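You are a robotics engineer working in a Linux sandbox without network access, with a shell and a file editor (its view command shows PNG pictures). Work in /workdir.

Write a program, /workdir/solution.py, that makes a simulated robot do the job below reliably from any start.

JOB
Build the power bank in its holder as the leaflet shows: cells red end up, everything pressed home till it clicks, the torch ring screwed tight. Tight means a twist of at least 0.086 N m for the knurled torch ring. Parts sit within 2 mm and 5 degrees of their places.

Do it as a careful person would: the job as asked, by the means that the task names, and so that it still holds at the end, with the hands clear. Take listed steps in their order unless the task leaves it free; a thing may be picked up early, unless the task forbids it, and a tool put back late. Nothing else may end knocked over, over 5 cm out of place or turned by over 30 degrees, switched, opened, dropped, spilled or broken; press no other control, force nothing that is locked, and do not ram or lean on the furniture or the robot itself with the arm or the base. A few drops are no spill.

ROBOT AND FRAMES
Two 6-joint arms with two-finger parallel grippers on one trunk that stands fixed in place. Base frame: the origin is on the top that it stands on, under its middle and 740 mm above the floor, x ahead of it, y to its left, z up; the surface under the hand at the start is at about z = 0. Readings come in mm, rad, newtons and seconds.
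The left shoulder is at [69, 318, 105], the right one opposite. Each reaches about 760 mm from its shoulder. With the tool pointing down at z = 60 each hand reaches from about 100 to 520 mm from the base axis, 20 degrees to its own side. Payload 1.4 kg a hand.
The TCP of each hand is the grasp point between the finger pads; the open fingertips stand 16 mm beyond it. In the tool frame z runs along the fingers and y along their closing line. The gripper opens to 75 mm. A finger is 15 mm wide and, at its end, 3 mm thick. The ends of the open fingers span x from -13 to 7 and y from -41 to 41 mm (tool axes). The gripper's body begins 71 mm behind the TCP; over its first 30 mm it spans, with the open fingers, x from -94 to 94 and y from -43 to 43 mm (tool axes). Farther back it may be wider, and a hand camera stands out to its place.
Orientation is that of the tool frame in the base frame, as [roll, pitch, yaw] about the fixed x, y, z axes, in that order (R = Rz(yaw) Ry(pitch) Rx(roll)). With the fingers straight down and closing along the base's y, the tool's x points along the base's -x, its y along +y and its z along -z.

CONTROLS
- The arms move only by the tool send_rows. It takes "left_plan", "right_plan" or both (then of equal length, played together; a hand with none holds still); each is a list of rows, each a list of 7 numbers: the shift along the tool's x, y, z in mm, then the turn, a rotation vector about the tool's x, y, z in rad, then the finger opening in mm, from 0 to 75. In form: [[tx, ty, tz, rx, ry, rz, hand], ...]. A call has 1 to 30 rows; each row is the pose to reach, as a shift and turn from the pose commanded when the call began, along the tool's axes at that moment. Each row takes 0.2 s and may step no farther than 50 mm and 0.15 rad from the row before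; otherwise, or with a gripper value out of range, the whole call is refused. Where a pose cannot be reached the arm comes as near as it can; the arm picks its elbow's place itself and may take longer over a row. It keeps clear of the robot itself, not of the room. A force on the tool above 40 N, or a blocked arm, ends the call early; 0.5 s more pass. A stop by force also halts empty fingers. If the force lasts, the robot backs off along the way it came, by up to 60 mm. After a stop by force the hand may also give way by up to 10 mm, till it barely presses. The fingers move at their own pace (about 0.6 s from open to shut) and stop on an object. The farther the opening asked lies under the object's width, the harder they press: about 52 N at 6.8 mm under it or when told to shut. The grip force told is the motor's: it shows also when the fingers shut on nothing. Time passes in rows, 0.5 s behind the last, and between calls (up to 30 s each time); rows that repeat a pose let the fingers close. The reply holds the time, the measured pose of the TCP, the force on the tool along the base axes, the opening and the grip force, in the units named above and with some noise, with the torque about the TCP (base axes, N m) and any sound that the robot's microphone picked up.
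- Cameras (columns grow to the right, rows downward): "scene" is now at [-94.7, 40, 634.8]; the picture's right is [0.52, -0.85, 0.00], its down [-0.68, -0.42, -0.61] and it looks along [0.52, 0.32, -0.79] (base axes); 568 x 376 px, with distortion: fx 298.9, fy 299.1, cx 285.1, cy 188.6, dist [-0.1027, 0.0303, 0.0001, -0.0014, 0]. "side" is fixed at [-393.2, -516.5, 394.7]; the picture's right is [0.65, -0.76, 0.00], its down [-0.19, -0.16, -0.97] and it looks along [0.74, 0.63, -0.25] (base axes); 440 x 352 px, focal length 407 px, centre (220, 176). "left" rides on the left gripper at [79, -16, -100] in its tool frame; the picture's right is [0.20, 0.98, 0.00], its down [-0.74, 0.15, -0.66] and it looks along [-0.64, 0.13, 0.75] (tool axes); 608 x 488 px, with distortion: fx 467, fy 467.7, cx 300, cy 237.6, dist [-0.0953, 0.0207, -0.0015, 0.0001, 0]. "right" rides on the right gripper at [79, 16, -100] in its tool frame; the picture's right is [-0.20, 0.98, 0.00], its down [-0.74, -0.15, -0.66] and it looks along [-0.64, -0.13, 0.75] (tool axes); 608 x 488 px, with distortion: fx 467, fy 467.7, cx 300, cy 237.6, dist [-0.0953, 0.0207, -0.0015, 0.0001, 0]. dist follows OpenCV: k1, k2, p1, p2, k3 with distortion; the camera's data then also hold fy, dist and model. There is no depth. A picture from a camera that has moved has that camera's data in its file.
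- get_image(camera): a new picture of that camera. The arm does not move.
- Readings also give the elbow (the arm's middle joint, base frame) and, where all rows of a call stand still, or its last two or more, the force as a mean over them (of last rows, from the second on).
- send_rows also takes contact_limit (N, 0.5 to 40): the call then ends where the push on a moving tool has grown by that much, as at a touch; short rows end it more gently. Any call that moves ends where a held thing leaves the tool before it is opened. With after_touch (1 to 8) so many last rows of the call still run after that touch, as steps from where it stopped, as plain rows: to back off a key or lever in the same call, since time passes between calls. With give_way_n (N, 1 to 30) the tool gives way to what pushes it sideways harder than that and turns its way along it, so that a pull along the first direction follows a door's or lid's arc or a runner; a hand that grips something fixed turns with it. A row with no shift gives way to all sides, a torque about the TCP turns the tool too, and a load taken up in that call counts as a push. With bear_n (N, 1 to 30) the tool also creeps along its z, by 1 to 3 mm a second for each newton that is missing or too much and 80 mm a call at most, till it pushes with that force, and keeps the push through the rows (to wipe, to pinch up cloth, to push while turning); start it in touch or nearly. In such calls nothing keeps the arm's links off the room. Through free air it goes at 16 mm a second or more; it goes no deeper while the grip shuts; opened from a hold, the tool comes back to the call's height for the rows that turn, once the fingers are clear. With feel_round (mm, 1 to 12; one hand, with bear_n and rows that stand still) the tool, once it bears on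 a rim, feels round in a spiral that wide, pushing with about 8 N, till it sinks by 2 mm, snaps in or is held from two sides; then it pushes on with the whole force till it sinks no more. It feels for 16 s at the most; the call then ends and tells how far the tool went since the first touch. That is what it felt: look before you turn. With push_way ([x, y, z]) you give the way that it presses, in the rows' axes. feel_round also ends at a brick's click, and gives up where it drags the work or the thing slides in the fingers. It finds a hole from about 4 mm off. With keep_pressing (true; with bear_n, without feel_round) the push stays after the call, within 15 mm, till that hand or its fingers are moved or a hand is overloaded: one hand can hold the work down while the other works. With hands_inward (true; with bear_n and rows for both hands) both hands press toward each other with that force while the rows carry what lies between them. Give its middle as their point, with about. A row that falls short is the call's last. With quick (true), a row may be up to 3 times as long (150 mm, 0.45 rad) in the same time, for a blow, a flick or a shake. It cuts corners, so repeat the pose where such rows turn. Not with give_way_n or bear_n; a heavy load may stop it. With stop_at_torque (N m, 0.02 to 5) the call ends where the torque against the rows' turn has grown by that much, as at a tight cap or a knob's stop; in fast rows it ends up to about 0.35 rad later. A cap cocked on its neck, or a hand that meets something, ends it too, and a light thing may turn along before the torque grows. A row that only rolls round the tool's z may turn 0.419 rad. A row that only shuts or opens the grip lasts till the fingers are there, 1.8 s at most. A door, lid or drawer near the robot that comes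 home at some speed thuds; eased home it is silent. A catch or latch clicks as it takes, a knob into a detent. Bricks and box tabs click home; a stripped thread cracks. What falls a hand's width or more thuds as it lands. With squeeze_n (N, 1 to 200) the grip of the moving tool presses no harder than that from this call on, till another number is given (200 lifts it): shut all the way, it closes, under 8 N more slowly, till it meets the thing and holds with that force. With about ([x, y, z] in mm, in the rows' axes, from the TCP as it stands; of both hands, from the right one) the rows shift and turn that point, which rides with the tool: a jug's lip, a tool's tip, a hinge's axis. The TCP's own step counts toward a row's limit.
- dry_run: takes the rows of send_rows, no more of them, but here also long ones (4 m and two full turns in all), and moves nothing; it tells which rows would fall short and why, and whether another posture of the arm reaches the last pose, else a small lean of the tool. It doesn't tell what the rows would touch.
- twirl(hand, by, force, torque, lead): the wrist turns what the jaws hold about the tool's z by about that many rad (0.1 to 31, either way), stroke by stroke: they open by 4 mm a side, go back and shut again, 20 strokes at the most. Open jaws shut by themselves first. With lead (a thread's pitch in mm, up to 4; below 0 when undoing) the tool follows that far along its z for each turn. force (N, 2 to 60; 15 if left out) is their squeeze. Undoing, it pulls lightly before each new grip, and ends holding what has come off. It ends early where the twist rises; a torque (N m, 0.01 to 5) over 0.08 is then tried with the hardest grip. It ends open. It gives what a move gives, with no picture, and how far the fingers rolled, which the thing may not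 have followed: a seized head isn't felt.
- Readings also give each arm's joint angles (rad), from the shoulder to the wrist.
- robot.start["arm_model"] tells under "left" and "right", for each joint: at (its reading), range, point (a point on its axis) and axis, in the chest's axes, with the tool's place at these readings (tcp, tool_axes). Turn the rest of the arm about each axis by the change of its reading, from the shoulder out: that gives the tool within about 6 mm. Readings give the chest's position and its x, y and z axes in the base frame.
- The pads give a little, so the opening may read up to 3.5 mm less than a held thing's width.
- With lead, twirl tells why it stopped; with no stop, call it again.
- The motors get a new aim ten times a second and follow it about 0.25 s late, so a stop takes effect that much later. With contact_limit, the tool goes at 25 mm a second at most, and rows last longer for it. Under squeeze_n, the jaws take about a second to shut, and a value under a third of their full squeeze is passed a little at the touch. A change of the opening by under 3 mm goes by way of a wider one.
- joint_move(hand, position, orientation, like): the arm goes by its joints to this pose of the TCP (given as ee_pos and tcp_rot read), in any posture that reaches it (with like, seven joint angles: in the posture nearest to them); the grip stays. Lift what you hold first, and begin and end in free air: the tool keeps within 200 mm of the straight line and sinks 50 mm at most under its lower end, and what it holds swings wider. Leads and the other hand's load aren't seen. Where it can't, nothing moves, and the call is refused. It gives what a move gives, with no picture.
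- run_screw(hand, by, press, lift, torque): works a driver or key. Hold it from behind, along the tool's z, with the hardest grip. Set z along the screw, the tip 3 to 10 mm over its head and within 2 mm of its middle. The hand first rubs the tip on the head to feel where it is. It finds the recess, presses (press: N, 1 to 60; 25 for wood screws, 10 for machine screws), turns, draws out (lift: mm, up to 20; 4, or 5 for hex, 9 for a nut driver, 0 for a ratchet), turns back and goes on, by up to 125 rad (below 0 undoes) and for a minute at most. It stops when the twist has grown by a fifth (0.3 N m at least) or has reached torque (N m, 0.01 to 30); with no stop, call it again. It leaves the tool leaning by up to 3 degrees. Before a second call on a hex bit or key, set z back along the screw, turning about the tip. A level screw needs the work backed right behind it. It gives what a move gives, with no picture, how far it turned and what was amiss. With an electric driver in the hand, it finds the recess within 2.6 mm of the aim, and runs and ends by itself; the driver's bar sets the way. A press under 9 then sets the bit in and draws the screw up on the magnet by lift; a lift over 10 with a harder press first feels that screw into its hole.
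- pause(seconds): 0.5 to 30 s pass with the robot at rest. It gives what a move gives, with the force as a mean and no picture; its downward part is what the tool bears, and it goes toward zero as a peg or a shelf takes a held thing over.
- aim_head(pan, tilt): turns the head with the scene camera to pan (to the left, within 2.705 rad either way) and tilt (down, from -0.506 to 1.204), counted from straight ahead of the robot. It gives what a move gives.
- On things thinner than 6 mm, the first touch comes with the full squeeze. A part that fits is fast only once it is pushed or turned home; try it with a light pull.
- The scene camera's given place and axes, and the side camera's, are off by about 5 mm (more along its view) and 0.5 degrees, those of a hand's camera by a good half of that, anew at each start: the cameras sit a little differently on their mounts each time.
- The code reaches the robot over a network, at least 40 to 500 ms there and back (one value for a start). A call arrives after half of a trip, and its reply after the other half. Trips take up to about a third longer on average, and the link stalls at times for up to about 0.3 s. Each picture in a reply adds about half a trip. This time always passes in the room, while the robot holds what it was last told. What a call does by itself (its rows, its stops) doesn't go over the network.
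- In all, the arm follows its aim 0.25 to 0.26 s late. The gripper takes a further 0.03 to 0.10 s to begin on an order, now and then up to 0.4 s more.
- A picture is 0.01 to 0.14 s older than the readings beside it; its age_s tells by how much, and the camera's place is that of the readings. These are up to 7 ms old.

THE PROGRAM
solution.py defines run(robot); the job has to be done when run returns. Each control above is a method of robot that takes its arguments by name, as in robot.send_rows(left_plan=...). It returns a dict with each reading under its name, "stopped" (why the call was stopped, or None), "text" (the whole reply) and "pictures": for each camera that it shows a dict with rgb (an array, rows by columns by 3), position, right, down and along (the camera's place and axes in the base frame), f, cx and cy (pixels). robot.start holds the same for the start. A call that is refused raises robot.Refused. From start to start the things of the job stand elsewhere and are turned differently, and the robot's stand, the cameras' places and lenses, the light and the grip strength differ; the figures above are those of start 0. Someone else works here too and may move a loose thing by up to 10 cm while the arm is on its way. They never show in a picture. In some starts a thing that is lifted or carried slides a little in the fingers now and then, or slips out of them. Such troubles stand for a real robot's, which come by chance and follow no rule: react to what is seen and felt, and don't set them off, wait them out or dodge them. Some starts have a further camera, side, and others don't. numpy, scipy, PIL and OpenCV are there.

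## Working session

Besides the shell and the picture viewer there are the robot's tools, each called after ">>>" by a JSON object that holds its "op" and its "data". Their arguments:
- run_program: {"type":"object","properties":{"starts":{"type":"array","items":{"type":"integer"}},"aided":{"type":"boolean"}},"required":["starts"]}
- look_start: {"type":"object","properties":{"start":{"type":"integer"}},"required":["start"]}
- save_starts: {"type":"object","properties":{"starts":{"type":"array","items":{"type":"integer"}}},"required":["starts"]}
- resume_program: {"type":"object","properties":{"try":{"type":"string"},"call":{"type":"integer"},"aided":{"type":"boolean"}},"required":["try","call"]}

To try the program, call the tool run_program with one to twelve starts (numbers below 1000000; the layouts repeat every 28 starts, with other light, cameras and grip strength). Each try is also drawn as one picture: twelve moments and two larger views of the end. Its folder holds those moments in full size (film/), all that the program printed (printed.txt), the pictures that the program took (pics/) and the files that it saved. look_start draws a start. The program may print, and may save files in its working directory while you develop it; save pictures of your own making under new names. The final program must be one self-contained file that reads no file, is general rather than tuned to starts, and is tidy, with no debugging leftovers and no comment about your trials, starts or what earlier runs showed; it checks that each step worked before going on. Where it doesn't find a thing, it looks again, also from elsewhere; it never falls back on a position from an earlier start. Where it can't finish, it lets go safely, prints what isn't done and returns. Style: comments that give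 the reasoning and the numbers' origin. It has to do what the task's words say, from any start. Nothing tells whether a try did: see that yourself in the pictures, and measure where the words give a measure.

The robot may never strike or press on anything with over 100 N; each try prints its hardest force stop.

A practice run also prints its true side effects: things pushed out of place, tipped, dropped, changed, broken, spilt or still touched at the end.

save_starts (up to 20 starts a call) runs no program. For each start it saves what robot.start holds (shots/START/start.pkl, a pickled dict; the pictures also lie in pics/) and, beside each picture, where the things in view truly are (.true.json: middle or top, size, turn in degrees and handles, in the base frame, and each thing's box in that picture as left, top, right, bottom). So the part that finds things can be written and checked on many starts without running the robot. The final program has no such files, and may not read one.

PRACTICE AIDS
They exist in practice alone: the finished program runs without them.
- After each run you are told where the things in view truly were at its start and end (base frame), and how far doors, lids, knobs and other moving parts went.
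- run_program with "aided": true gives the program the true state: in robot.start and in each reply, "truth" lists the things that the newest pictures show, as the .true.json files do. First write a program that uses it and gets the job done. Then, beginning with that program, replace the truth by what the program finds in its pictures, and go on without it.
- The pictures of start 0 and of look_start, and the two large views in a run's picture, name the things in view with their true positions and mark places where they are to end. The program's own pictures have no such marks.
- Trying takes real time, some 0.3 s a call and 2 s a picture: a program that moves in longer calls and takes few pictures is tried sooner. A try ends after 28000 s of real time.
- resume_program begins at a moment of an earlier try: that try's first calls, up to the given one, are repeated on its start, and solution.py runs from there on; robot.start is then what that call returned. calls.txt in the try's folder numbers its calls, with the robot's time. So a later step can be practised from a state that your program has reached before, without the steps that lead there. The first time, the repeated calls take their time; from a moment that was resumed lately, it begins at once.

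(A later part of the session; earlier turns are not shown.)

```bash
cd /workdir && wc -l src/*.py && cat src/60_plan.py
```

```text
   138 src/10_kin.py
   189 src/20_cam.py
   180 src/30_parts.py
   182 src/40_arm.py
   371 src/45_move.py
   170 src/50_find.py
   291 src/55_bench.py
   407 src/60_plan.py
   322 src/70_job.py
  2250 total


# ----------------------------------------------------------------------------
# Picking things up.
# ----------------------------------------------------------------------------
# A way to take a thing. The tool's pose hold counts from the thing's frame turned by yaw, which is to end at goal.
# So does slab, the frame of what the pads press on, across its y axis; that is width thick.
Grip = collections.namedtuple("Grip", "cost arm yaw hold slab width opening goal")
# What can be gripped crosswise if a thing lies too far off to be taken by its sides: the sleeve's end walls,
# the board's sockets and the cover's neck. Their place along the thing, their width, and the fingertips' height.
HANDLES = {SLEEVE: (57, 2, 66), BOARD: (40, 9, 7.5), COVER: (0, 26, 11.5)}


def hold_at(along, height, pitch=0.0):
    """The tool's pose with its fingertips there, closing across the x axis and pitched about the closing line."""
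    return shift(along, 0, height) @ turn(1, -pitch) @ DOWN @ shift(z=-TIP[2, 3])


def holds(thing, steep):
    """The holds on a thing, each with a cost: best in the middle and upright. Steep ones reach farther out or farther in,
    but the camera then cannot guide the thing into its place."""
    kind = thing.kind
    tip = 0.3 if kind.tip < 0 and thing.pose[2, 3] < 7 else kind.tip  # a thin plate that lies flat on the table
    pitches = (0, 10, -10, 20) + (-20, 30, -30, 38, -40, 46) * (steep or kind is LYING_CELL)
    alongs = (0,) if kind.round else (0, -15, 15) + ((-38, 38) if kind.tip < 0 else (-28, 28)) * steep
    rolls = (0, -10, 10, -18, 18) if kind is SLEEVE else (0,)  # the tall sleeve rights itself between the pads
    ways = [(turn(2, side * DEG), kind.size[1], tip, along, roll, 0) for side in range(0, kind.period, 180) for along in alongs for roll in rolls]
    if steep and kind in HANDLES:
        x, width, tip = HANDLES[kind]
        ways += [(flat(x, 0, 0, side * DEG), width, tip, 0, 0, 5) for side in (-90, 90)]
    for (slab, width, tip, along, roll, cost), pitch in itertools.product(ways, pitches):
        # Fingers that lean grip with their lowest corner, so that is what goes to the spot.
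        middle, (x, _, z) = shift(z=(tip + kind.size[2]) / 2), min(apply(hold_at(0, 0, pitch * DEG), [HEEL, *FINGER]), key=lambda point: point[2])
        hold = slab @ middle @ turn(0, roll * DEG) @ inv(middle) @ hold_at(along - x * min(1, abs(pitch) / 30), tip - z, pitch * DEG)
        if Bench.clearance(apply(hold, BODY), [(np.eye(4), kind.size)]) > 6:
            yield cost + abs(pitch) / 7 + abs(along) / 10 + abs(roll) / 5, hold, slab, width


def crowding(arm, T):
    """A cost for the hand coming near the head's post or its own arm's base, where more and more poses are refused.
    How near the base dry_run lets it come depends on the hand's yaw: nearest when the camera passes beside the base."""
    way, reach = arm.outward(T)
    ahead = turn(2, -np.arctan2(way[1], way[0])) @ T @ DOWN
    yaw = yaw_of(ahead) / DEG * (1 if arm.hand == "left" else -1)
    nearest = np.interp(yaw, (-105, -75, -45, -15, 0, 15, 32, 60, 105), (164, 140, 136, 160, 160, 132, 105, 120, 148))
    nearest = min(nearest - 110 * min(ahead[0, 2], 0.4) * np.cos(yaw * DEG) ** 2, max(205 - T[2, 3], 100))
    return max(0.0, nearest + 25 - reach) ** 2 / 200 + max(0.0, 70 - Bench.clearance(apply(T, BODY), ROBOT[:2])) ** 2 / 400


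def strain(arm, T):
    """A cost for working at this tool pose and just above it, which grows as a joint nears its end."""
    room = min(arm.room(T), arm.room(shift(z=15) @ T))
    if room < 0.05 or arm.room(shift(*8 * arm.outward(T)[0]) @ shift(z=15) @ T) < 0 or apply(T, BODY)[:, 2].min() < 8:
        return np.inf
    return 12 * max(0.0, 0.25 - room) + crowding(arm, T)


class Handler(Bench):
    def end_cost(self, arm, goal, hold, width, boxes):
        """A cost for letting a thing go at goal. Outside the holder the opened hand must keep clear of these boxes."""
        cost = strain(arm, goal @ hold)
        if cost < np.inf and apart(goal, self.holder) > 55:
            gap = self.clearance(apply(goal @ hold, hand_points(width + 22)), boxes)
            cost += 0.02 * max(0, 20 - gap) ** 2 if gap > 4 else np.inf
        return cost

    def grips(self, thing, goals, steep=False, ignored=None):
        """The ways to take a thing and bring it to one of the goals, the best first."""
        kind, found, everything = thing.kind, [], self.obstacles(thing, ignored)
        boxes = [box for box in everything if self.clearance([thing.pose[:3, 3]], [box]) < 220]
        if kind.tip < 0 and self.tray:  # the fingertips may touch the tray's floor to get a thin plate
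            boxes = [box for box in boxes if box is not self.tray[0]]
        loose = [other.box for other in self.things if other not in (thing, ignored) and other.kind is not RACK]
        top = kind.corners[kind.corners[:, 2] > 0] * (0.8, 0.6, 1)
        if min(self.clearance(apply(thing.pose @ shift(z=z), top), loose) for z in (2, 6)) < 0:
            return []  # something lies on it
        spare = shift(z=7 * (kind is LYING_CELL))  # the fingertips may touch what a fallen cell lies on
        for arm, (cost, hold, slab, width) in itertools.product(self.arms, holds(thing, steep)):
            openings = (width + 22,) if kind is SLEEVE else (width + 16, width + 9)
            starts = [(yaw, strain(arm, thing.pose @ turn(2, yaw) @ hold)) for yaw in np.arange(0, 360, kind.period) * DEG]
            ends = [self.end_cost(arm, goal, hold, width, everything) for goal in goals] if min(effort for _, effort in starts) < np.inf else []
            for yaw, effort in starts:
                T = thing.pose @ turn(2, yaw) @ hold
                effort += cost + min(ends, default=np.inf) + (arm is not self.busy) + 2 * (arm is not self.arms[0])
                effort += 6 * sum(abs(to_vec(inv(T) @ U) / (8, 8, 8, 0.2, 0.2, 0.2)).max() < 1 for U in thing.missed)
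                for narrow, opening in enumerate(openings if effort < np.inf else ()):
                    gap = self.clearance(apply(spare @ T, hand_points(opening)), boxes)
                    if gap > 1.5:
                        total = effort + 3 * narrow + 0.1 * max(0, 11 - gap) ** 2 + 0.2 * abs(arm.joints(T)[5])
                        found.append(Grip(total, arm, yaw, hold, slab, width, opening, goals[np.argmin(ends)]))
                    if gap > 11:
                        break
        return sorted(found, key=lambda grip: grip.cost)

    def allowed(self, plans):
        """Of plans (anything, an arm, its tool poses and its opening) the first in which the robot is not in its own way.
        One that is much like a refused one is passed over."""
        refused = []
        for plan, arm, poses, opening in plans:
            postures = [arm.joints(T) for T in poses if arm.room(T) > 0.02]
            if len(refused) < 30 and not any(abs(postures[0] - q).max() < 6 * DEG for q in refused):
                self.use(arm)
                if arm.can_reach(postures, opening, self.ceiling):
                    return plan
                refused.append(postures[0])
        return None

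    def choose(self, thing, grips):
        """The first of the grips that the robot allows, with 4 mm to spare all round."""
        def poses(grip):
            inward = -5 * grip.arm.outward(thing.pose)[0]
            offsets = [(0, 0, 20), (4, 0, 0), (0, 4, 0), (-4, 0, 0), (0, -4, 0)] + [inward + (0, 0, z) for z in (12, 26, 40)]
            return [shift(*offset) @ thing.pose @ turn(2, grip.yaw) @ grip.hold for offset in offsets]

        return self.allowed((grip, grip.arm, poses(grip), grip.opening) for grip in grips)

    def look_over(self, arm, box, yaw):
        """A picture that shows the top of a box clear of the fingers, from near by and if it can be with the hand turned by yaw."""
        (pose, size), lens, hand = box, self.lenses[arm], hand_points(OPEN)
        points = apply(pose, [(x * (size[0] / 2 + 4), y * (size[1] / 2 + 4), size[2]) for x, y in around(1)])
        way, height, views = arm.outward(pose)[0], max(self.ceiling + 2, points[0, 2] + 28), []
        yaws = [yaw, *np.arctan2(way[1], way[0]) + np.array([0, -60, 60, -110, 110]) * DEG]
        for turned, back, aside in itertools.product(yaws, (0, 20, 40, 65, 95, 130), (0, -45, 45, -90, 90)):
            q = arm.aloft(arm.leaning(flat(*pose[:2, 3], 0, turned) @ shift(-back, aside) @ hold_at(0, height)), self.ceiling, hand)
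            T = arm.model.tool(q)
            shown = lens.sees(lens.project(apply(inv(T @ arm.model.mount), points)), 25).mean()
            if self.clearance(apply(T, BODY), self.fixtures()) > 5:
                views.append((crowding(arm, T) + np.hypot(back, aside) / 40 + 2 * abs(wrap(turned - yaw)) - 20 * shown, q))
        for _, q in sorted(views, key=lambda view: view[0])[:12]:
            picture = self.visit(arm, q)
            if picture:
                return picture
        raise Trouble("the robot itself is in the way")

    def inspect(self, thing, arm, yaw):
        """Looks at a thing from near by, as it may have been moved. Tells whether it is still there."""
        if thing.askew:
            return self.examine(thing, arm)
        picture = self.look_over(arm, thing.box, yaw)
        before = thing.pose  #D
        there = thing in self.note(picture, thing)
        keep(arm, picture, thing.kind.name, fit=inv(picture.pose) @ thing.pose)  #D
        log(" inspect", there, vec(thing.pose), "moved", (thing.pose - before)[:3, 3], "things", len(self.things))  #D
        if not there:
            self.lost.add(thing.kind)
            self.seen = [other for other in self.seen if other is not thing]
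        return there

    def examine(self, cell, arm):
        """Looks from three sides at a cell that may lean or lie anyhow. Tells whether it is there, and stands or lies as was thought."""
        way, views, pictures = arm.outward(cell.pose)[0], [], []
        middle = apply(cell.pose, (0, 0, cell.kind.size[2] / 2))
        for yaw in np.arctan2(way[1], way[0]) + np.array([0, -80, 80, 40, -40, -115, 115]) * DEG:
            pictures.append(self.look_over(arm, (flat(*middle[:2], middle[2] - 9, yaw), (60, 60, 18)), yaw))
            # The rays to one and the same red band meet.
            found = [streak for streak in self.strays(pictures[-1], cell)
                     if all(abs(np.cross(streak.ray, view.ray) @ (streak.eye - view.eye)) < 6 for view in views)]
            streak = min(found, key=lambda streak: np.linalg.norm(np.cross(middle - streak.eye, streak.ray)), default=None)
            keep(arm, pictures[-1], "stray")  #D
            if streak and (streak.whole or not views):
                views += [streak] * int(streak.whole)
                middle = apply(cell_pose(views or [streak]), (0, 0, 32.5))
            log("  examine", len(found), len(views), middle)  #D
            if len(views) >= 3 and np.std([view.ray for view in views], axis=0).max() > 0.15 or len(pictures) > 2 and not views and not streak:
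                break
        before = cell.kind
        if len(views) < 2:
            cell.kind, cell.merit = LYING_CELL, 0.0  # kept for this search, so that it goes on elsewhere
        elif cell_pose(views)[2, 2] > np.cos(35 * DEG):
            cell.kind, cell.pose = CELL, cell_pose(views)
            if tilt_of(cell.pose) < 5 * DEG:
                cell.pose, cell.askew = shift(*cell.top[:3, 3] - (0, 0, CELL.size[2])), False
        else:
            cell.kind, cell.pose = LYING_CELL, cell_pose(views) @ inv(TOPPLED)
            if tilt_of(cell.pose) < 5 * DEG:
                cell.pose = flat(*middle[:2], max(middle[2] - 9, 0), yaw_of(cell.pose))
        log(" examined", cell.kind.name, cell.merit, middle, vec(cell.pose), truly(shift(*middle), CELL))  #D
        for picture in pictures:
            self.note(picture)
        self.seen = [other for other in self.seen if other is cell or not other.askew or apart(other.pose, cell.pose) > 70]
        return cell.merit > 0 and cell.kind is before

    def look_closely(self, thing, pose, grip):
        """A thing's pose, measured with the hand just over it. A leaning cell still fits an upright one's edges by half."""
        arm, kind, picture = grip.arm, thing.kind, grip.arm.look()
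        fit = best_fit(picture, kind.edges, inv(picture.pose) @ pose, leeway(kind is BOARD or tilt_of(pose) > 3 * DEG), (4, 8, 20), kind.offsets)
        keep(arm, picture, kind.name, fit=fit.pose)  #D
        log(" close", round(fit.share, 2), fit.count, vec(inv(pose) @ picture.pose @ fit.pose))  #D
        if fit.share < (0.8 if kind is CELL and thing.tries < 2 else 0.45):
            thing.askew = kind is CELL
            raise Trouble(f"the {kind.name} is not where it was")
        pose = picture.pose @ fit.pose
        return self.feel_table(arm, picture, pose, grip.hold) if kind is REFLECTOR and pose[2, 3] < 20 else pose

    def pick(self, thing, grip):
        arm, kind = grip.arm, thing.kind
        log(" grip", round(grip.cost, 1), arm.hand, vec(grip.hold @ shift(z=16.6) @ DOWN), grip.opening, "q", arm.joints(thing.pose @ turn(2, grip.yaw) @ grip.hold) / DEG)  #D
        pose = thing.pose @ turn(2, grip.yaw)
        over = max(14, kind.size[2] - (grip.hold @ TIP)[2, 3] + 8)
        thing.missed.append(pose @ grip.hold)
        self.travel(arm, arm.leaning(shift(z=over) @ pose @ grip.hold), grip.opening)
        if kind.edges:
            pose = self.look_closely(thing, pose, grip)
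        thing.pose, thing.weight, goal = pose, 0.0, pose @ grip.hold
        arm.follow([arm.leaning(shift(z=z) @ goal) for z in np.arange(over - 3, 15, -20)] + [arm.joints(goal)], 0.22)
        for _ in range(4):
            arm.line_up(TIP, goal @ TIP, 1.5, 2 * DEG)
            if kind.size[2] < 10:  # a joint may still break loose, and a thin thing leaves no height to spare
                arm.grip(arm.opening)
            if abs((arm.pose - goal)[2, 3]) < 0.9:
                break
            arm.lower(TIP, goal @ TIP)
        if kind.tip < 0 and pose[2, 3] < 7:
            arm.touch_down([shift(z=z) @ arm.pose for z in (-5, -8)], 2)
        hold = inv(pose) @ arm.pose
        log(" at", vec(inv(grip.hold) @ hold))  #D
        arm.grip(0, squeeze_n=200)
        if not -4.5 < arm.width - grip.width < 1.5:
            if arm.width > 1:  # shut fingers may stand on the thing, and would drag it as they open
                arm.grip(grip.opening)
            raise Trouble(f"the fingers missed the {kind.name}")
        thing.missed.pop()
        # The pads centre the thing and turn it square to them.
        hold = inv(grip.slab) @ hold
        along, _, height = apply(hold, (0, 0, TIP[2, 3]))
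        arm.thing, arm.girth = thing, grip.width
        arm.held = inv(grip.slab @ hold_at(along, height, np.arctan2(hold[0, 2], -hold[2, 2])))
        self.seen.remove(thing)
        if kind is CELL and thing.askew:  # it may be wedged in its hole, and would lift the rack
            foot, righting = shift(*pose[:3, 3]), from_vec([0, 0, 0, *np.cross(pose[:3, 2], (0, 0, 1))])
            arm.straight(foot @ righting @ inv(foot) @ arm.pose, pace=0.15, free=False)
            thing.askew = False
        arm.rise(self.ceiling if crowding(arm, arm.pose) else arm.lowest + 26, 0.3)
        self.weigh_up(arm)

    @staticmethod
    def feel_table(arm, picture, pose, hold):
        """The camera cannot tell how far off a small mirror is, so the open fingers touch what it stands on.
        Gives its pose, moved along the line of sight to that height."""
        pose = flat(*pose[:3, 3], yaw_of(pose))
        arm.touch_down([shift(z=z) @ pose @ hold for z in range(-10, -22, -3)])
        sight = pose[:3, 3] + (0, 0, REFLECTOR.size[2]) - picture.pose[:3, 3]
        log(" table", arm.lowest - pose[2, 3], arm.lowest)  #D
        return shift(*sight / sight[2] * (arm.lowest - pose[2, 3])) @ pose

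    def weigh_up(self, arm, plain=True):
        """Measures how the thing sits in the fingers, if it is in plain view: it may slide along the pads, or turn between them."""
        kind, picture = arm.thing.kind, arm.look()
        if plain and kind.edges:
            J = twists(shift(z=-12) @ arm.held)
            prior = spread(3, 0.2, 0.03, 0.1, 0.1, 0.1) if kind is REFLECTOR else J.T @ spread(3, 0.3, 2, 1.5, 2, 0.5) @ J
            guess, slid = inv(arm.model.mount) @ arm.held, [(0, 0, -z) for z in np.arange(10, kind.size[2] - kind.tip, 10)]
            fit = best_fit(picture, kind.held_edges, guess, prior, (4, 14, 30), kind.offsets + slid)
            keep(arm, picture, kind.name, fit=fit.pose)  #D
            log(" held", round(fit.share, 2), fit.count, vec(inv(guess) @ fit.pose), arm.width)  #D
            slight = np.linalg.norm((fit.pose - guess)[:3, 3]) < 2.5
            if fit.share > (0.5 if kind is REFLECTOR or kind is SLEEVE and slight else 0.7):  # these two mirror the room
                arm.held = arm.model.mount @ fit.pose
        blot(picture, apply(inv(arm.model.mount) @ arm.held, kind.corners), 4)
        arm.view = picture

    def free_spots(self, kind):
        """Poses on the bare table near the holder at which such a thing would lie clear of all else, the roomiest first."""
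        spots, boxes = [], self.obstacles()
        for x, y in itertools.product(range(-180, 200, 20), range(-280, 300, 20)):
            middle = shift(x, y) @ shift(*self.holder[:2, 3])
            if middle[0, 3] > 130 and self.clearance([middle[:3, 3]], boxes) > kind.size[1] / 2 + 12:
                for yaw in range(0, kind.period, 30):
                    gap = self.clearance(apply(middle @ turn(2, yaw * DEG), kind.corners), boxes)
                    if gap > 12:
                        spots.append((np.hypot(x, y) / 10 - min(gap, 32), middle @ turn(2, yaw * DEG)))
        return [spot for _, spot in sorted(spots, key=lambda pair: pair[0])]

    @staticmethod
    def turnings(kind, poses):
        """These poses in all the turns in which a thing of this kind is the same."""
        return [pose @ turn(2, yaw * DEG) for pose in poses for yaw in range(0, 360, max(30, kind.period))]

    def put_down(self, arm, spot):
        """Lowers the held thing till the table takes it, as it may have slid, and lets go."""
        thing, upright = arm.thing, tilt_of(spot) > 1  # a lying cell that is stood up
        self.travel(arm, arm.leaning(shift(z=22 if upright else 12) @ spot @ inv(arm.held)))
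        self.weigh_up(arm)
        keep(arm, arm.view, "down")  #D
        arm.touch_down([shift(z=z) @ spot @ inv(arm.held) for z in range(12 if upright else 0, -12, -3)])
        thing.pose, thing.weight = arm.pose @ arm.held, 0.0
        log(" put down", vec(inv(spot) @ thing.pose), vec(spot), truly(spot @ TOPPLED, CELL))  #D
        self.seen.append(Thing(CELL, flat(*(thing.pose @ TOPPLED)[:2, 3])) if upright else thing)
        arm.let_go(22 if thing.kind in (CELL, LYING_CELL) else 12)

    def recover(self):
        """After a trouble: notes a thing that fell, gets clear, and puts down what is still held."""
        arm, thing = self.busy, self.busy.thing
        if thing and arm.width < 0.6 * arm.girth - 0.9:
            fell = arm.pose @ arm.held
            thing.pose, thing.weight, arm.thing = flat(*fell[:2, 3], thing.kind.rests[0], yaw_of(fell)), 0.0, None
            thing.askew = thing.kind in (CELL, LYING_CELL)
            self.seen.append(thing)
            self.lost.add(thing.kind)
        arm.rise(self.ceiling, 0.6)
        if arm.astray:
            arm.learn_aim(5)
        if arm.thing:
            hold, boxes = inv(arm.held), self.obstacles()
            for spot in self.turnings(thing.kind, self.free_spots(thing.kind)):
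                if self.end_cost(arm, spot, hold, arm.girth, boxes) < 3 and arm.can_reach([arm.joints(spot @ hold)], 0, self.ceiling):
                    return self.put_down(arm, spot)
            raise Trouble(f"there is no room to put the {thing.kind.name} down")

    def take(self, thing, goals, steep=False):
        """Looks at a thing, and picks it up if it is still there and can be brought to one of the goals. Gives the grip."""
        grip = self.choose(thing, self.grips(thing, goals, steep))
        arm = grip.arm if grip else min(self.arms, key=lambda arm: arm.outward(thing.pose)[1])
        way = (thing.pose @ turn(2, grip.yaw) @ grip.hold @ DOWN)[:, 0] if grip else arm.outward(thing.pose)[0]
        if not self.inspect(thing, arm, np.arctan2(way[1], way[0])):
            return None
        grip = self.choose(thing, [other for other in self.grips(thing, goals, steep) if other.arm is arm])
        if grip:
            self.pick(thing, grip)
        return grip

    def shift_aside(self, thing, goals):
        """Carries a thing to a free spot; with goals, to one from which it can be brought to them. Tells whether it is gone."""
        spots = self.free_spots(thing.kind)
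        if goals:
            dearest = 12 if thing.kind is LYING_CELL else 6
            spots = (spot for spot in spots[:150] if any(grip.cost < dearest for grip in self.grips(Thing(thing.kind, spot), goals, ignored=thing)))
        spots = self.turnings(thing.kind, itertools.islice(spots, 5 if thing.kind.round else 20))
        if not self.grips(thing, spots, True):
            return False
        grip = self.take(thing, spots, True)
        if grip:
            self.put_down(grip.arm, grip.goal)
        return bool(grip) or thing not in self.things

    def rake(self, thing):
        """Draws a low thing that cannot be gripped 60 mm over the table, with the shut fingertips on it. Tells whether it could."""
        arm, kind = min(self.arms, key=lambda arm: arm.outward(thing.pose)[1]), thing.kind
        way, reach = arm.outward(thing.pose)
        top = flat(*apply(thing.pose, (-0.2 * kind.size[0] * np.sign(way @ thing.pose[:3, 0]), 0, kind.size[2])), np.arctan2(way[1], way[0]))
        hand, boxes, plans = hand_points(0), self.obstacles(thing), []
        for pitch, yaw, heading in itertools.product(range(-34, 47, 10), (0, -30, 30), np.arange(0, 360, 20) * DEG):
            T, draw = top @ turn(2, yaw * DEG) @ hold_at(0, 0, pitch * DEG), shift(60 * np.cos(heading), 60 * np.sin(heading))
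            cost = strain(arm, T) + strain(arm, draw @ T) + abs(pitch) / 10 + abs(arm.outward(draw @ top)[1] - 300) / 5
            if (cost < np.inf and min(self.clearance(apply(U, hand), boxes) for U in (T, draw @ T)) > 5
                    and self.clearance(apply(draw @ thing.pose, kind.corners), boxes) > 8):
                plans.append((cost, T, draw))
        plans.sort(key=lambda plan: plan[0])
        plan = self.allowed(((T, draw), arm, (shift(z=14) @ T, T, draw @ T), 0) for _, T, draw in plans if kind.size[2] < 20)
        if plan:
            T, draw = plan
            log(" rake", kind.name, vec(T), draw[:2, 3])  #D
            self.travel(arm, arm.joints(shift(z=14) @ T), 0)
            arm.straight(shift(z=-3) @ T, pace=0.15, free=False, bear=3)
            arm.straight(draw @ shift(z=-3) @ T, pace=0.15, free=False, bear=3)
            thing.pose, thing.weight = draw @ thing.pose, 0.0
        return bool(plan)

    def make_way(self, thing, goals):
        """Does something about a thing that cannot be brought to its goal as it lies."""
        log(" make way", thing.kind.name)  #D
        if self.shift_aside(thing, goals):
            return
        spots = self.turnings(thing.kind, [thing.pose])
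        hemmed_in = not self.choose(thing, self.grips(thing, spots, True))
        for other in sorted(self.things, key=lambda other: apart(other.pose, thing.pose))[1:5] if hemmed_in else ():
            if other.kind is not RACK and self.choose(thing, self.grips(thing, spots, True, other)) and self.shift_aside(other, None):
                return
        if not self.rake(thing):
            raise Trouble(f"the {thing.kind.name} cannot be gripped where it lies")

    def stand_up(self, cell):
        """The hand takes a lying cell leaning toward its red end, and leans the other way to set it down."""
        spots = []
        for spot in self.free_spots(CELL):
            if len(spots) < 14 and all(apart(spot, other) > 50 for other in spots):
                spots.append(spot)
        goals = [spot @ inv(TOPPLED) for spot in self.turnings(CELL, spots)]
        grip = self.take(cell, goals)
        if grip:
            self.put_down(grip.arm, grip.goal)
        elif cell in self.known(LYING_CELL):
            self.make_way(cell, goals)

    def fetch(self, kind, goals):
        """Takes up a thing of this kind so that it can be brought to one of the goals. Gives the grip.
        A cell that may lean comes first, lest it fall; a lying one last, when the hand has room to lean, unless it is in the way."""
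        def cost(thing):
            return min([grip.cost for grip in self.grips(thing, goals)] + [50]) + 5 * thing.tries - 70 * thing.askew + apart(thing.pose, self.holder) / 200

        near, self.seen = self.holder, [thing for thing in self.seen if thing.merit]
        for _ in range(10):
            self.search(kind, near)
            lying = [cell for cell in self.known(LYING_CELL) if not self.known(CELL) or self.clearance([cell.top[:3, 3]], self.holder_boxes()) < 25]
            if kind is CELL and lying:
                self.stand_up(lying[0])
                continue
            if not self.known(kind):
                raise NotFound(f"no {kind.name} was found")
            thing = min(self.known(kind), key=cost)
            near, thing.tries = thing.pose, thing.tries + 1
            grip = self.take(thing, goals)
            if grip:
                return grip
            if thing in self.known(kind):
                self.make_way(thing, goals)
        raise Trouble(f"the {kind.name} could not be picked up")
```

```bash
cd /workdir && cat src/70_job.py && cat dev/near.py && cat dev/full.py && cat mk.sh
```

```text
# ----------------------------------------------------------------------------
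# The job.
# ----------------------------------------------------------------------------
# A step of the leaflet. Heights are those of the part's underside over the table: where it is stopped if it misses
# (entries), how much deeper it can go while held, and where it ends. It still goes in from play mm off.
# force makes it click; 0 if it only lies there.
# Last come where the fingertips can press on it: their places along it, its height there and their opening.
Step = collections.namedtuple("Step", "kind entries depth seat play force spots top opening")
STEPS = (Step(BLUE_PLATE, (20.8,), 0, 11, 1.4, 0, (10.5, -31.5, 31.5), 2, 0),
         Step(GREY_SPACER, (18.2,), 4, 13, 1, 12, (10.5, -31.5, 31.5), 10, 0),
         *[Step(CELL, (23,), 3, 13, 1.2, 16, (0, 0, 0), 64, 0)] * CELL.count,
         Step(ORANGE_SPACER, (77.5,), 3.5, 70.5, 1.2, 14, (10.5, -31.5, 31.5), 10, 16),
         Step(RED_PLATE, (85.5,), 2.7, 80.5, 1, 0, (10.5, -31.5, 31.5), 2, 16),
         Step(BOARD, (85.5,), 2.5, 83, 1, 14, (10.5, -10.5), 6, 0),
         Step(SLEEVE, (80.5, 18.2), 4, 13.5, 1, 14, (), 80, 0),
         Step(COVER, (92,), 3.5, 88, 0.8, 16, (0, 0), 18, 20),
         Step(REFLECTOR, (106,), 4, 98, 0.7, 0, (0, 0), 10, 10),
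         Step(RING, (106.5,), 3.3, 103.7, 0.6, 0, (), 12, 0))
RING_HOME = 99  # the ring's height when it is screwed down, three turns after its thread takes
TIGHT = 0.086  # N m


class Job(Handler):
    unheard = False  # whether the last part gave no click; the next click may then be its own, so the next part is pushed harder

    def places(self, step):
        """Where a step's part belongs, in the holder's frame, in each way that the hand may face."""
        if step.kind is CELL:
            # Row by row, away from the camera first, so that no cell hides the next one's foot.
            free = [at for at in GRID if all(apart(shift(*at), thing.pose) > 9 for thing in self.built if thing.kind is CELL)]
            return [flat(*min(free, key=lambda at: (at[1], -way * at[0])), step.seat, yaw) for way, yaw in ((1, 0), (-1, np.pi))]
        place = shift(z=step.seat)
        if step.kind in (RED_PLATE, BOARD):  # they go on the pins of the orange spacer, which sways with the cells
            spacer = next(thing.pose for thing in self.built if thing.kind is ORANGE_SPACER)
            place = flat(*spacer[:2, 3], step.seat, yaw_of(spacer))
        return self.turnings(step.kind, [place])

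    def look_past(self, arm):
        """Measures both the work and the held thing in one picture. Once the sleeve is over the cells, they hide its rim."""
        self.weigh_up(arm, arm.thing.kind is not SLEEVE or (arm.pose @ arm.held)[2, 3] > 60)
        self.fix(arm, arm.view)

    def peek(self, arm, goal):
        """A large part hides the work under it. So the hand first stops aside, where edges that run both ways show."""
        over = shift(z=max(14, self.stack + 9 - goal[2, 3])) @ goal

        def shown(offset):
            camera = inv(self.holder) @ over @ shift(*offset) @ inv(arm.held) @ arm.model.mount
            edges = self.work_edges(camera[:3, 3])
            edges = edges[arm.view.sees(arm.view.project(apply(inv(camera), edges[:, :3])), 8)]
            return min(24, *(edges[:, 6:8] ** 2).sum(0)) - np.hypot(*offset) / 25

        for offset in sorted(itertools.product((0, -25, -50, -75), (0, -45, 45, -65, 65, -85, 85)), key=shown, reverse=True):
            T = over @ shift(*offset) @ inv(arm.held)
            if arm.room(T) > -0.1 and arm.travel(arm.aloft(arm.leaning(T), over[2, 3], arm.load), self.ceiling):
                self.look_past(arm)
                break
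        arm.follow([arm.aloft(arm.leaning(over @ inv(arm.held)), over[2, 3], arm.load)], 0.6)

    def sink_beside(self, arm, goal):
        """Stops the held cell 11 mm above the others to see how it hangs, and brings its foot straight down toward goal."""
        self.travel(arm, arm.leaning(shift(z=66) @ goal @ inv(arm.held), arm.held))
        self.look_past(arm)
        arm.follow([arm.leaning(inv(arm.local) @ shift(z=z) @ goal @ inv(arm.held), arm.held) for z in (63, 62, 61, 55, 45, 30, 14)], 0.4)

    def enter(self, arm, step, goal):
        """Brings the held part over goal and lowers it by the step's depth. Each miss tells where the opening is not;
        the next aim is where it then most likely is. The camera is least sure along x, its line of sight."""
        kind, depth, offsets = step.kind, step.depth, np.array(around(0.3, 10))
        odds = (1 + ((offsets / (1.7, 1.3)) ** 2).sum(1)) ** -2.5

        def takes(offset):
            return np.exp(-((offsets - offset) ** 2).sum(1) / (2 * step.play ** 2))

        for _ in range(12):
            aim = goal @ shift(*max(offsets, key=lambda offset: odds @ takes(offset)))
            for _ in range(3):
                arm.follow([arm.above(aim @ inv(arm.held), 5.5)], 0.25)
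                self.look_past(arm)
                trimmed = arm.local @ arm.model.tool(arm.q + arm.need(arm.held, aim)[0]) @ arm.held
                if tilt_of(inv(aim) @ trimmed) < 1.2 * DEG and self.sunk(arm, goal) < -1.5:
                    break
                log(" tilted", tilt_of(inv(aim) @ trimmed) / DEG, self.sunk(arm, goal))  #D
            arm.line_up(arm.held, aim, 0.45, (3 if kind.round else 0.35) * DEG)
            arm.lower(arm.held, aim @ shift(z=-depth), free=False)
            if self.sunk(arm, goal) < 0.6 * depth and not arm.clicked:
                arm.push(4, TIP, 1)
            log(" entered", vec(inv(goal) @ arm.pose @ arm.held), arm.clicked)  #D
            if self.sunk(arm, goal) > 0.45 * depth or arm.clicked or not depth:
                return
            log(" MISSED")  #D
            if kind is REFLECTOR:  # only now that it rests on the neck is it known how low it hangs
                arm.held = inv(arm.pose) @ shift(z=self.sunk(arm, goal)) @ arm.pose @ arm.held
            odds *= 1 - 0.8 * takes((inv(goal) @ arm.pose @ arm.held)[:2, 3])
            arm.lower(arm.held, aim @ shift(z=4), free=False)
        raise Trouble(f"the {kind.name} does not go in")

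    @staticmethod
    def sunk(arm, goal):
        return goal[2, 3] - (arm.pose @ arm.held)[2, 3]

    def touch(self, arm, spot, opening=0):
        """Sets the fingertips on a spot, given in the holder's frame. Gives the pose that they were to take."""
        goal = flat(*apply(self.holder, spot), yaw_of(arm.pose @ DOWN)) @ DOWN
        arm.rise(goal[2, 3] + 8, 0.3)
        arm.opening = opening
        arm.follow([arm.above(goal @ inv(TIP), 6)], 0.3)
        arm.line_up(TIP, goal, 1.5, 5 * DEG)
        arm.lower(TIP, shift(z=-1.5) @ goal, free=False)
        return goal

    def press(self, arm, step, place, proud):
        """Presses on a part, here and there and each time harder, till it clicks.
        Tells whether the fingertips found it at its right height, which they feel to about a millimetre."""
        heights = []
        for count, along in enumerate(step.spots):
            self.touch(arm, apply(place, (along, 0, step.top + proud)), step.opening)
            before = arm.pose @ TIP  #D
            arm.push(max(step.force, 4) * (1 + 0.3 * count), TIP, (arm.pose @ TIP)[2, 3] - step.seat - step.top)
            heights.append((arm.pose @ TIP)[2, 3] - step.seat - step.top)
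            log(" pressed", (inv(self.holder) @ before)[:3, 3], "to", (inv(self.holder) @ arm.pose @ TIP)[:3, 3], arm.clicked)  #D
            if arm.clicked:
                break
        return max(np.abs(heights), default=np.inf) < 1.2

    def view_work(self, arm, place, size):
        """A picture of a box in the work, with the hand empty."""
        picture = self.look_over(arm, (self.holder @ place, size), yaw_of(arm.pose @ DOWN))
        self.fix(arm, picture)
        return picture

    def locate(self, picture, part):
        """A part's pose in the holder's frame as the picture shows it, or None if it is not there."""
        kind, guess = part.kind, inv(picture.pose) @ self.holder @ part.pose
        edges = {CELL: cell_top_edges, REFLECTOR: seated_reflector_edges}.get(kind, kind.edges)
        prior = spread(2, 2, 3, 3, 3, 2) if edges is kind.edges else spread(4, 4, 0.1, 0.1, 0.1, 1)  # one small circle tells no height
        fit = best_fit(picture, edges, guess, prior, (5, 14), ((0, 0, 0), (0, 0, 5)))
        keep(self.busy, picture, kind.name, fit=fit.pose)  #D
        log(" measure", kind.name, round(fit.share, 2), vec(inv(guess) @ fit.pose), truly(self.holder @ part.pose, kind) if kind is not CELL else "")  #D
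        return part.pose @ inv(guess) @ fit.pose if fit.share > 0.5 else None

    def sits(self, arm, part):
        """Looks at a part in the work. Tells whether it sits in its place, and gives its pose."""
        seen = self.locate(self.view_work(arm, *part.box), part)
        return seen is not None and np.linalg.norm((seen - part.pose)[:3, 3]) < 1.8 and tilt_of(seen) < 3 * DEG, seen

    def set_in(self, arm, step, place):
        """Brings the held part into its place, pushes it home if the fingers have room, and lets go.
        Gives how far it then stands proud."""
        kind = step.kind
        goals = [self.holder @ place @ shift(z=entry - step.seat) for entry in step.entries]
        neighbours = [(place - thing.pose)[:2, 3] for thing in self.built if kind is thing.kind and apart(place, thing.pose) < 25]
        if step.entries[0] > 60:
            self.peek(arm, goals[0])
        elif neighbours:  # a cell comes down 4 mm farther from its neighbours, as the gap between them is only 3 mm
            self.sink_beside(arm, self.holder @ shift(*sum(neighbours) / 5) @ inv(self.holder) @ goals[0])
        else:
            self.travel(arm, arm.leaning(shift(z=14) @ goals[0] @ inv(arm.held)))
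        arm.clicked = False
        for goal in goals:
            if self.sunk(arm, goal) < -20:
                arm.straight(shift(z=9) @ goal @ inv(arm.held), pace=0.3, free=False)
            self.enter(arm, step, goal)
        if step.force and not any(abs(way[1]) > 10 for way in neighbours):
            for force in (step.force, 1.5 * step.force):
                arm.push(force, arm.held @ shift(z=kind.tip), -self.sunk(arm, self.holder @ place))
                log(" pushed", force, vec(inv(self.holder @ place) @ arm.pose @ arm.held), arm.clicked)  #D
                if arm.clicked and not self.unheard:
                    break
        proud = -self.sunk(arm, self.holder @ place)
        arm.let_go(2.5 if kind is CELL else 12)
        return proud

    def put_in(self, step):
        kind, places = step.kind, self.places(step)
        if kind is ORANGE_SPACER:
            self.right_cells()
        goals = [self.holder @ place @ shift(z=step.entries[0] - step.seat) for place in places]
        grip = self.fetch(kind, goals)
        arm, place = grip.arm, next(place for place, goal in zip(places, goals) if goal is grip.goal)
        for _ in range(3):
            proud = self.set_in(arm, step, place)
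            part = Thing(kind, place, merit=0)
            self.built.append(part)
            if step.force and not arm.clicked:
                self.press(arm, step, place, proud)
            if kind is CELL and arm.clicked:
                return  # they are looked at when all are in
            (seated, seen), down = self.sits(arm, part), False
            if not seated:
                down = self.press(arm, step, place, 8 if seen is None else max(0, seen[2, 3] - step.seat) + 30 * tilt_of(seen))
                seated, seen = self.sits(arm, part)
            if seated or down or arm.clicked:
                part.merit, part.pose = 1, seen if seated and kind is ORANGE_SPACER else place
                self.unheard = step.force and not arm.clicked
                return
            self.built.remove(part)
            if seen is None:
                break
            self.seen.append(Thing(kind, self.holder @ seen))
            self.pick(self.seen[-1], grip._replace(yaw=0))
        raise Trouble(f"the {kind.name} does not sit in its place")

    def right_cells(self):
        """A cell that was brushed leans in its pocket. The fingertips draw its top back, as the spacer takes only 1.5 mm."""
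        arm, cells = self.busy, [thing for thing in self.built if thing.kind is CELL]
        for _ in range(4):
            picture = self.view_work(arm, np.eye(4), (102, 39, 77))
            tops = [(cell.pose, self.locate(picture, cell)) for cell in cells]
            leaning = [(place, seen) for place, seen in tops if seen is not None and apart(place, seen) > 1.2]
            for place, seen in sorted(leaning, key=lambda pair: -apart(*pair)):
                start = self.touch(arm, seen[:3, 3] + (0, 0, 64))
                start[:3, 3] = (arm.pose @ TIP)[:3, 3]
                way, lead = (self.holder @ (place - seen))[:3, 3] * (1, 1, 0), np.zeros(3)
                for _ in range(6):  # the soft wrist gives way, so the aim runs on till the tips have come that far
                    short = way - (arm.pose @ TIP - start)[:3, 3] * (1, 1, 0)
                    log("  drag", way, short)  #D
                    if short @ way < 0.4 * np.linalg.norm(way):
                        break
                    lead += 1.5 * short / np.linalg.norm(short)
                    arm.straight(shift(*short + lead) @ arm.pose, pace=0.1, free=False, bear=5)
                arm.push(1, TIP, 0)
            if not leaning:
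                break

    def screw(self, arm, ring):
        """Turns the ring down its thread (1.5 mm a turn) in half turns, with a light squeeze, so that the pads slip
        before anything can strip. Near the end it goes in short steps, as pads that slip for long run off the ring.
        Once it stops, it is twisted with the hardest grip."""
        way = arm.outward(self.holder)[0]

        def hold(angle):
            height = max(RING_HOME, ring.pose[2, 3] - 1.5 * (90 - angle) / 360)
            return flat(*(self.holder @ ring.pose)[:2, 3], height, np.arctan2(way[1], way[0]) + angle * DEG) @ hold_at(0, RING.tip + 1)

        def arc(start, end):
            return [arm.leaning(inv(arm.local) @ hold(angle)) for angle in np.linspace(start, end, int(abs(end - start) / 8) + 2)[1:]]

        def take_hold():
            picture = arm.look()
            self.fix(arm, picture)
            seen = self.locate(picture, ring)
            if seen is not None:
                ring.pose = shift(*seen[:3, 3])
            arm.line_up(TIP, hold(90) @ TIP, 1, 4 * DEG)
            if abs((arm.pose - hold(90))[2, 3]) > 1.5:
                arm.lower(TIP, hold(90) @ TIP)

        self.travel(arm, arm.leaning(shift(z=18) @ hold(90)), 50)
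        arm.straight(hold(90), pace=0.2)
        self.again = take_hold, arc, hold  #D
        stopped = False
        for _ in range(20):
            take_hold()
            if stopped:
                arm.grip(0, squeeze_n=200)
                borne = [arm.twist(4 * TIGHT) for _ in range(3)]
                log("  borne", np.array(borne), vec(inv(hold(90)) @ arm.pose), arm.width)  #D
                if min(borne[1:]) > 2 * TIGHT and arm.width > RING.size[1] - 4:
                    return arm.grip(50)
                arm.grip(40)
            arm.grip(0, squeeze_n=15)
            stride = 30 if ring.pose[2, 3] < RING_HOME + 2 else 90
            for angle in range(90 - stride, -91, -stride):
                felt = -arm.STIFFNESS[5] * arm.follow(arc(angle + stride, angle), free=False, bear=2)[5]
                log("  turned", angle, round(felt, 2), vec(inv(hold(angle)) @ arm.pose), arm.reply[arm.hand + "_wrist_torque"], arm.width)  #D
                stopped = felt > TIGHT and stride == 30
                if stopped:
                    break
            arm.grip(50)
            arm.follow(arc(angle, 90))
        raise Trouble("the torch ring does not come tight")

    def persist(self, action, *arguments):
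        """Does something, and begins anew after a trouble, till the same one has come five times.
        Two searches in vain are enough."""
        count, troubles = len(self.built), []
        while True:
            try:
                if troubles and self.busy:
                    self.recover()
                    del self.built[count:]
                return action(*arguments)
            except (Trouble, self.robot.Refused) as trouble:
                log("TROUBLE", trouble, [(f.name, f.lineno) for f in traceback.extract_tb(trouble.__traceback__)])  #D
                troubles.append(str(trouble))
                if troubles.count(str(trouble)) == (2 if isinstance(trouble, NotFound) else 5) or len(troubles) == 10:
                    raise

    def work(self):
        steps = list(STEPS)
        try:
            self.persist(self.find_holder)
            self.persist(self.take_stock)
            log(' '.join(f"{t.kind.name[:4]}({t.pose[0,3]:.0f},{t.pose[1,3]:.0f},{t.pose[2,3]:.0f};{yaw_of(t.pose)/DEG:.0f})" for t in self.things))  #D
            pickle.dump((self.holder, [(t.kind.name, t.pose) for t in self.things]), open('things.pkl', 'wb'))  #D
            while steps:
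                log("===", steps[0].kind.name, "t", max(a.reply["clock"] for a in self.arms), "call", self.robot.n)  #D
                self.persist(self.put_in, steps[0])
                if steps[0].kind is RING:
                    self.persist(self.screw, self.busy, self.built[-1])
                del steps[0]
            print("The power bank is built and the torch ring is tight.")
        except (Trouble, self.robot.Refused) as trouble:
            print(f"Stopped, as {trouble}. Not done:", ", ".join(step.kind.name for step in steps))
        self.withdraw()

    def withdraw(self):
        """Puts down whatever is held, and takes the hand away from the work."""
        for _ in range(3):
            try:
                if self.busy:
                    self.recover()
                return self.park()
            except (Trouble, self.robot.Refused) as trouble:
                print(f"The hand is not clear yet, as {trouble}.")


def run(robot):
    Job(robot).work()
CAP=650
def main(robot):
    j=Job(robot);j.find_holder();j.take_stock();pickle.dump((j.holder, [(t.kind.name, t.pose) for t in j.things]), open('things.pkl', 'wb'))
    G=lambda s:[j.holder@p for p in j.turnings(s.kind,[shift(z=s.entries[0])])]
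    def attempt(name,f,*a):
        log('===',name,'t',max(a.reply['clock'] for a in j.arms),'call',robot.n)
        try: j.persist(f,*a)
        except (Trouble,robot.Refused): log('TROUBLE: GAVE UP');j.recover()
    def cycle(s): j.fetch(s.kind,G(s));j.recover()
    def drop(s):
        arm=j.fetch(s.kind,G(s)).arm;T=arm.pose@arm.held;way=T[:3,1]*np.sign(T[:3,1]@(blue-T[:3,3]))
        arm.follow([arm.leaning(shift(*22*way)@shift(z=-10)@arm.pose)],0.3);log('DROP');arm.grip(arm.girth+6);arm.grip(0);j.recover()
    blue=j.known(BLUE_PLATE)[0].pose[:3,3]
    attempt('refl',cycle,STEPS[-2]);attempt('blue down',cycle,STEPS[0]);attempt('blue in',j.put_in,STEPS[0])
    attempt('red drop',drop,STEPS[-6]);attempt('red',cycle,STEPS[-6]);attempt('red flat',cycle,STEPS[-6]);j.withdraw()
def main(robot):
    Job(robot).work()
#!/bin/bash
cat src/*.py dev/base.py "$@" > solution.py
```

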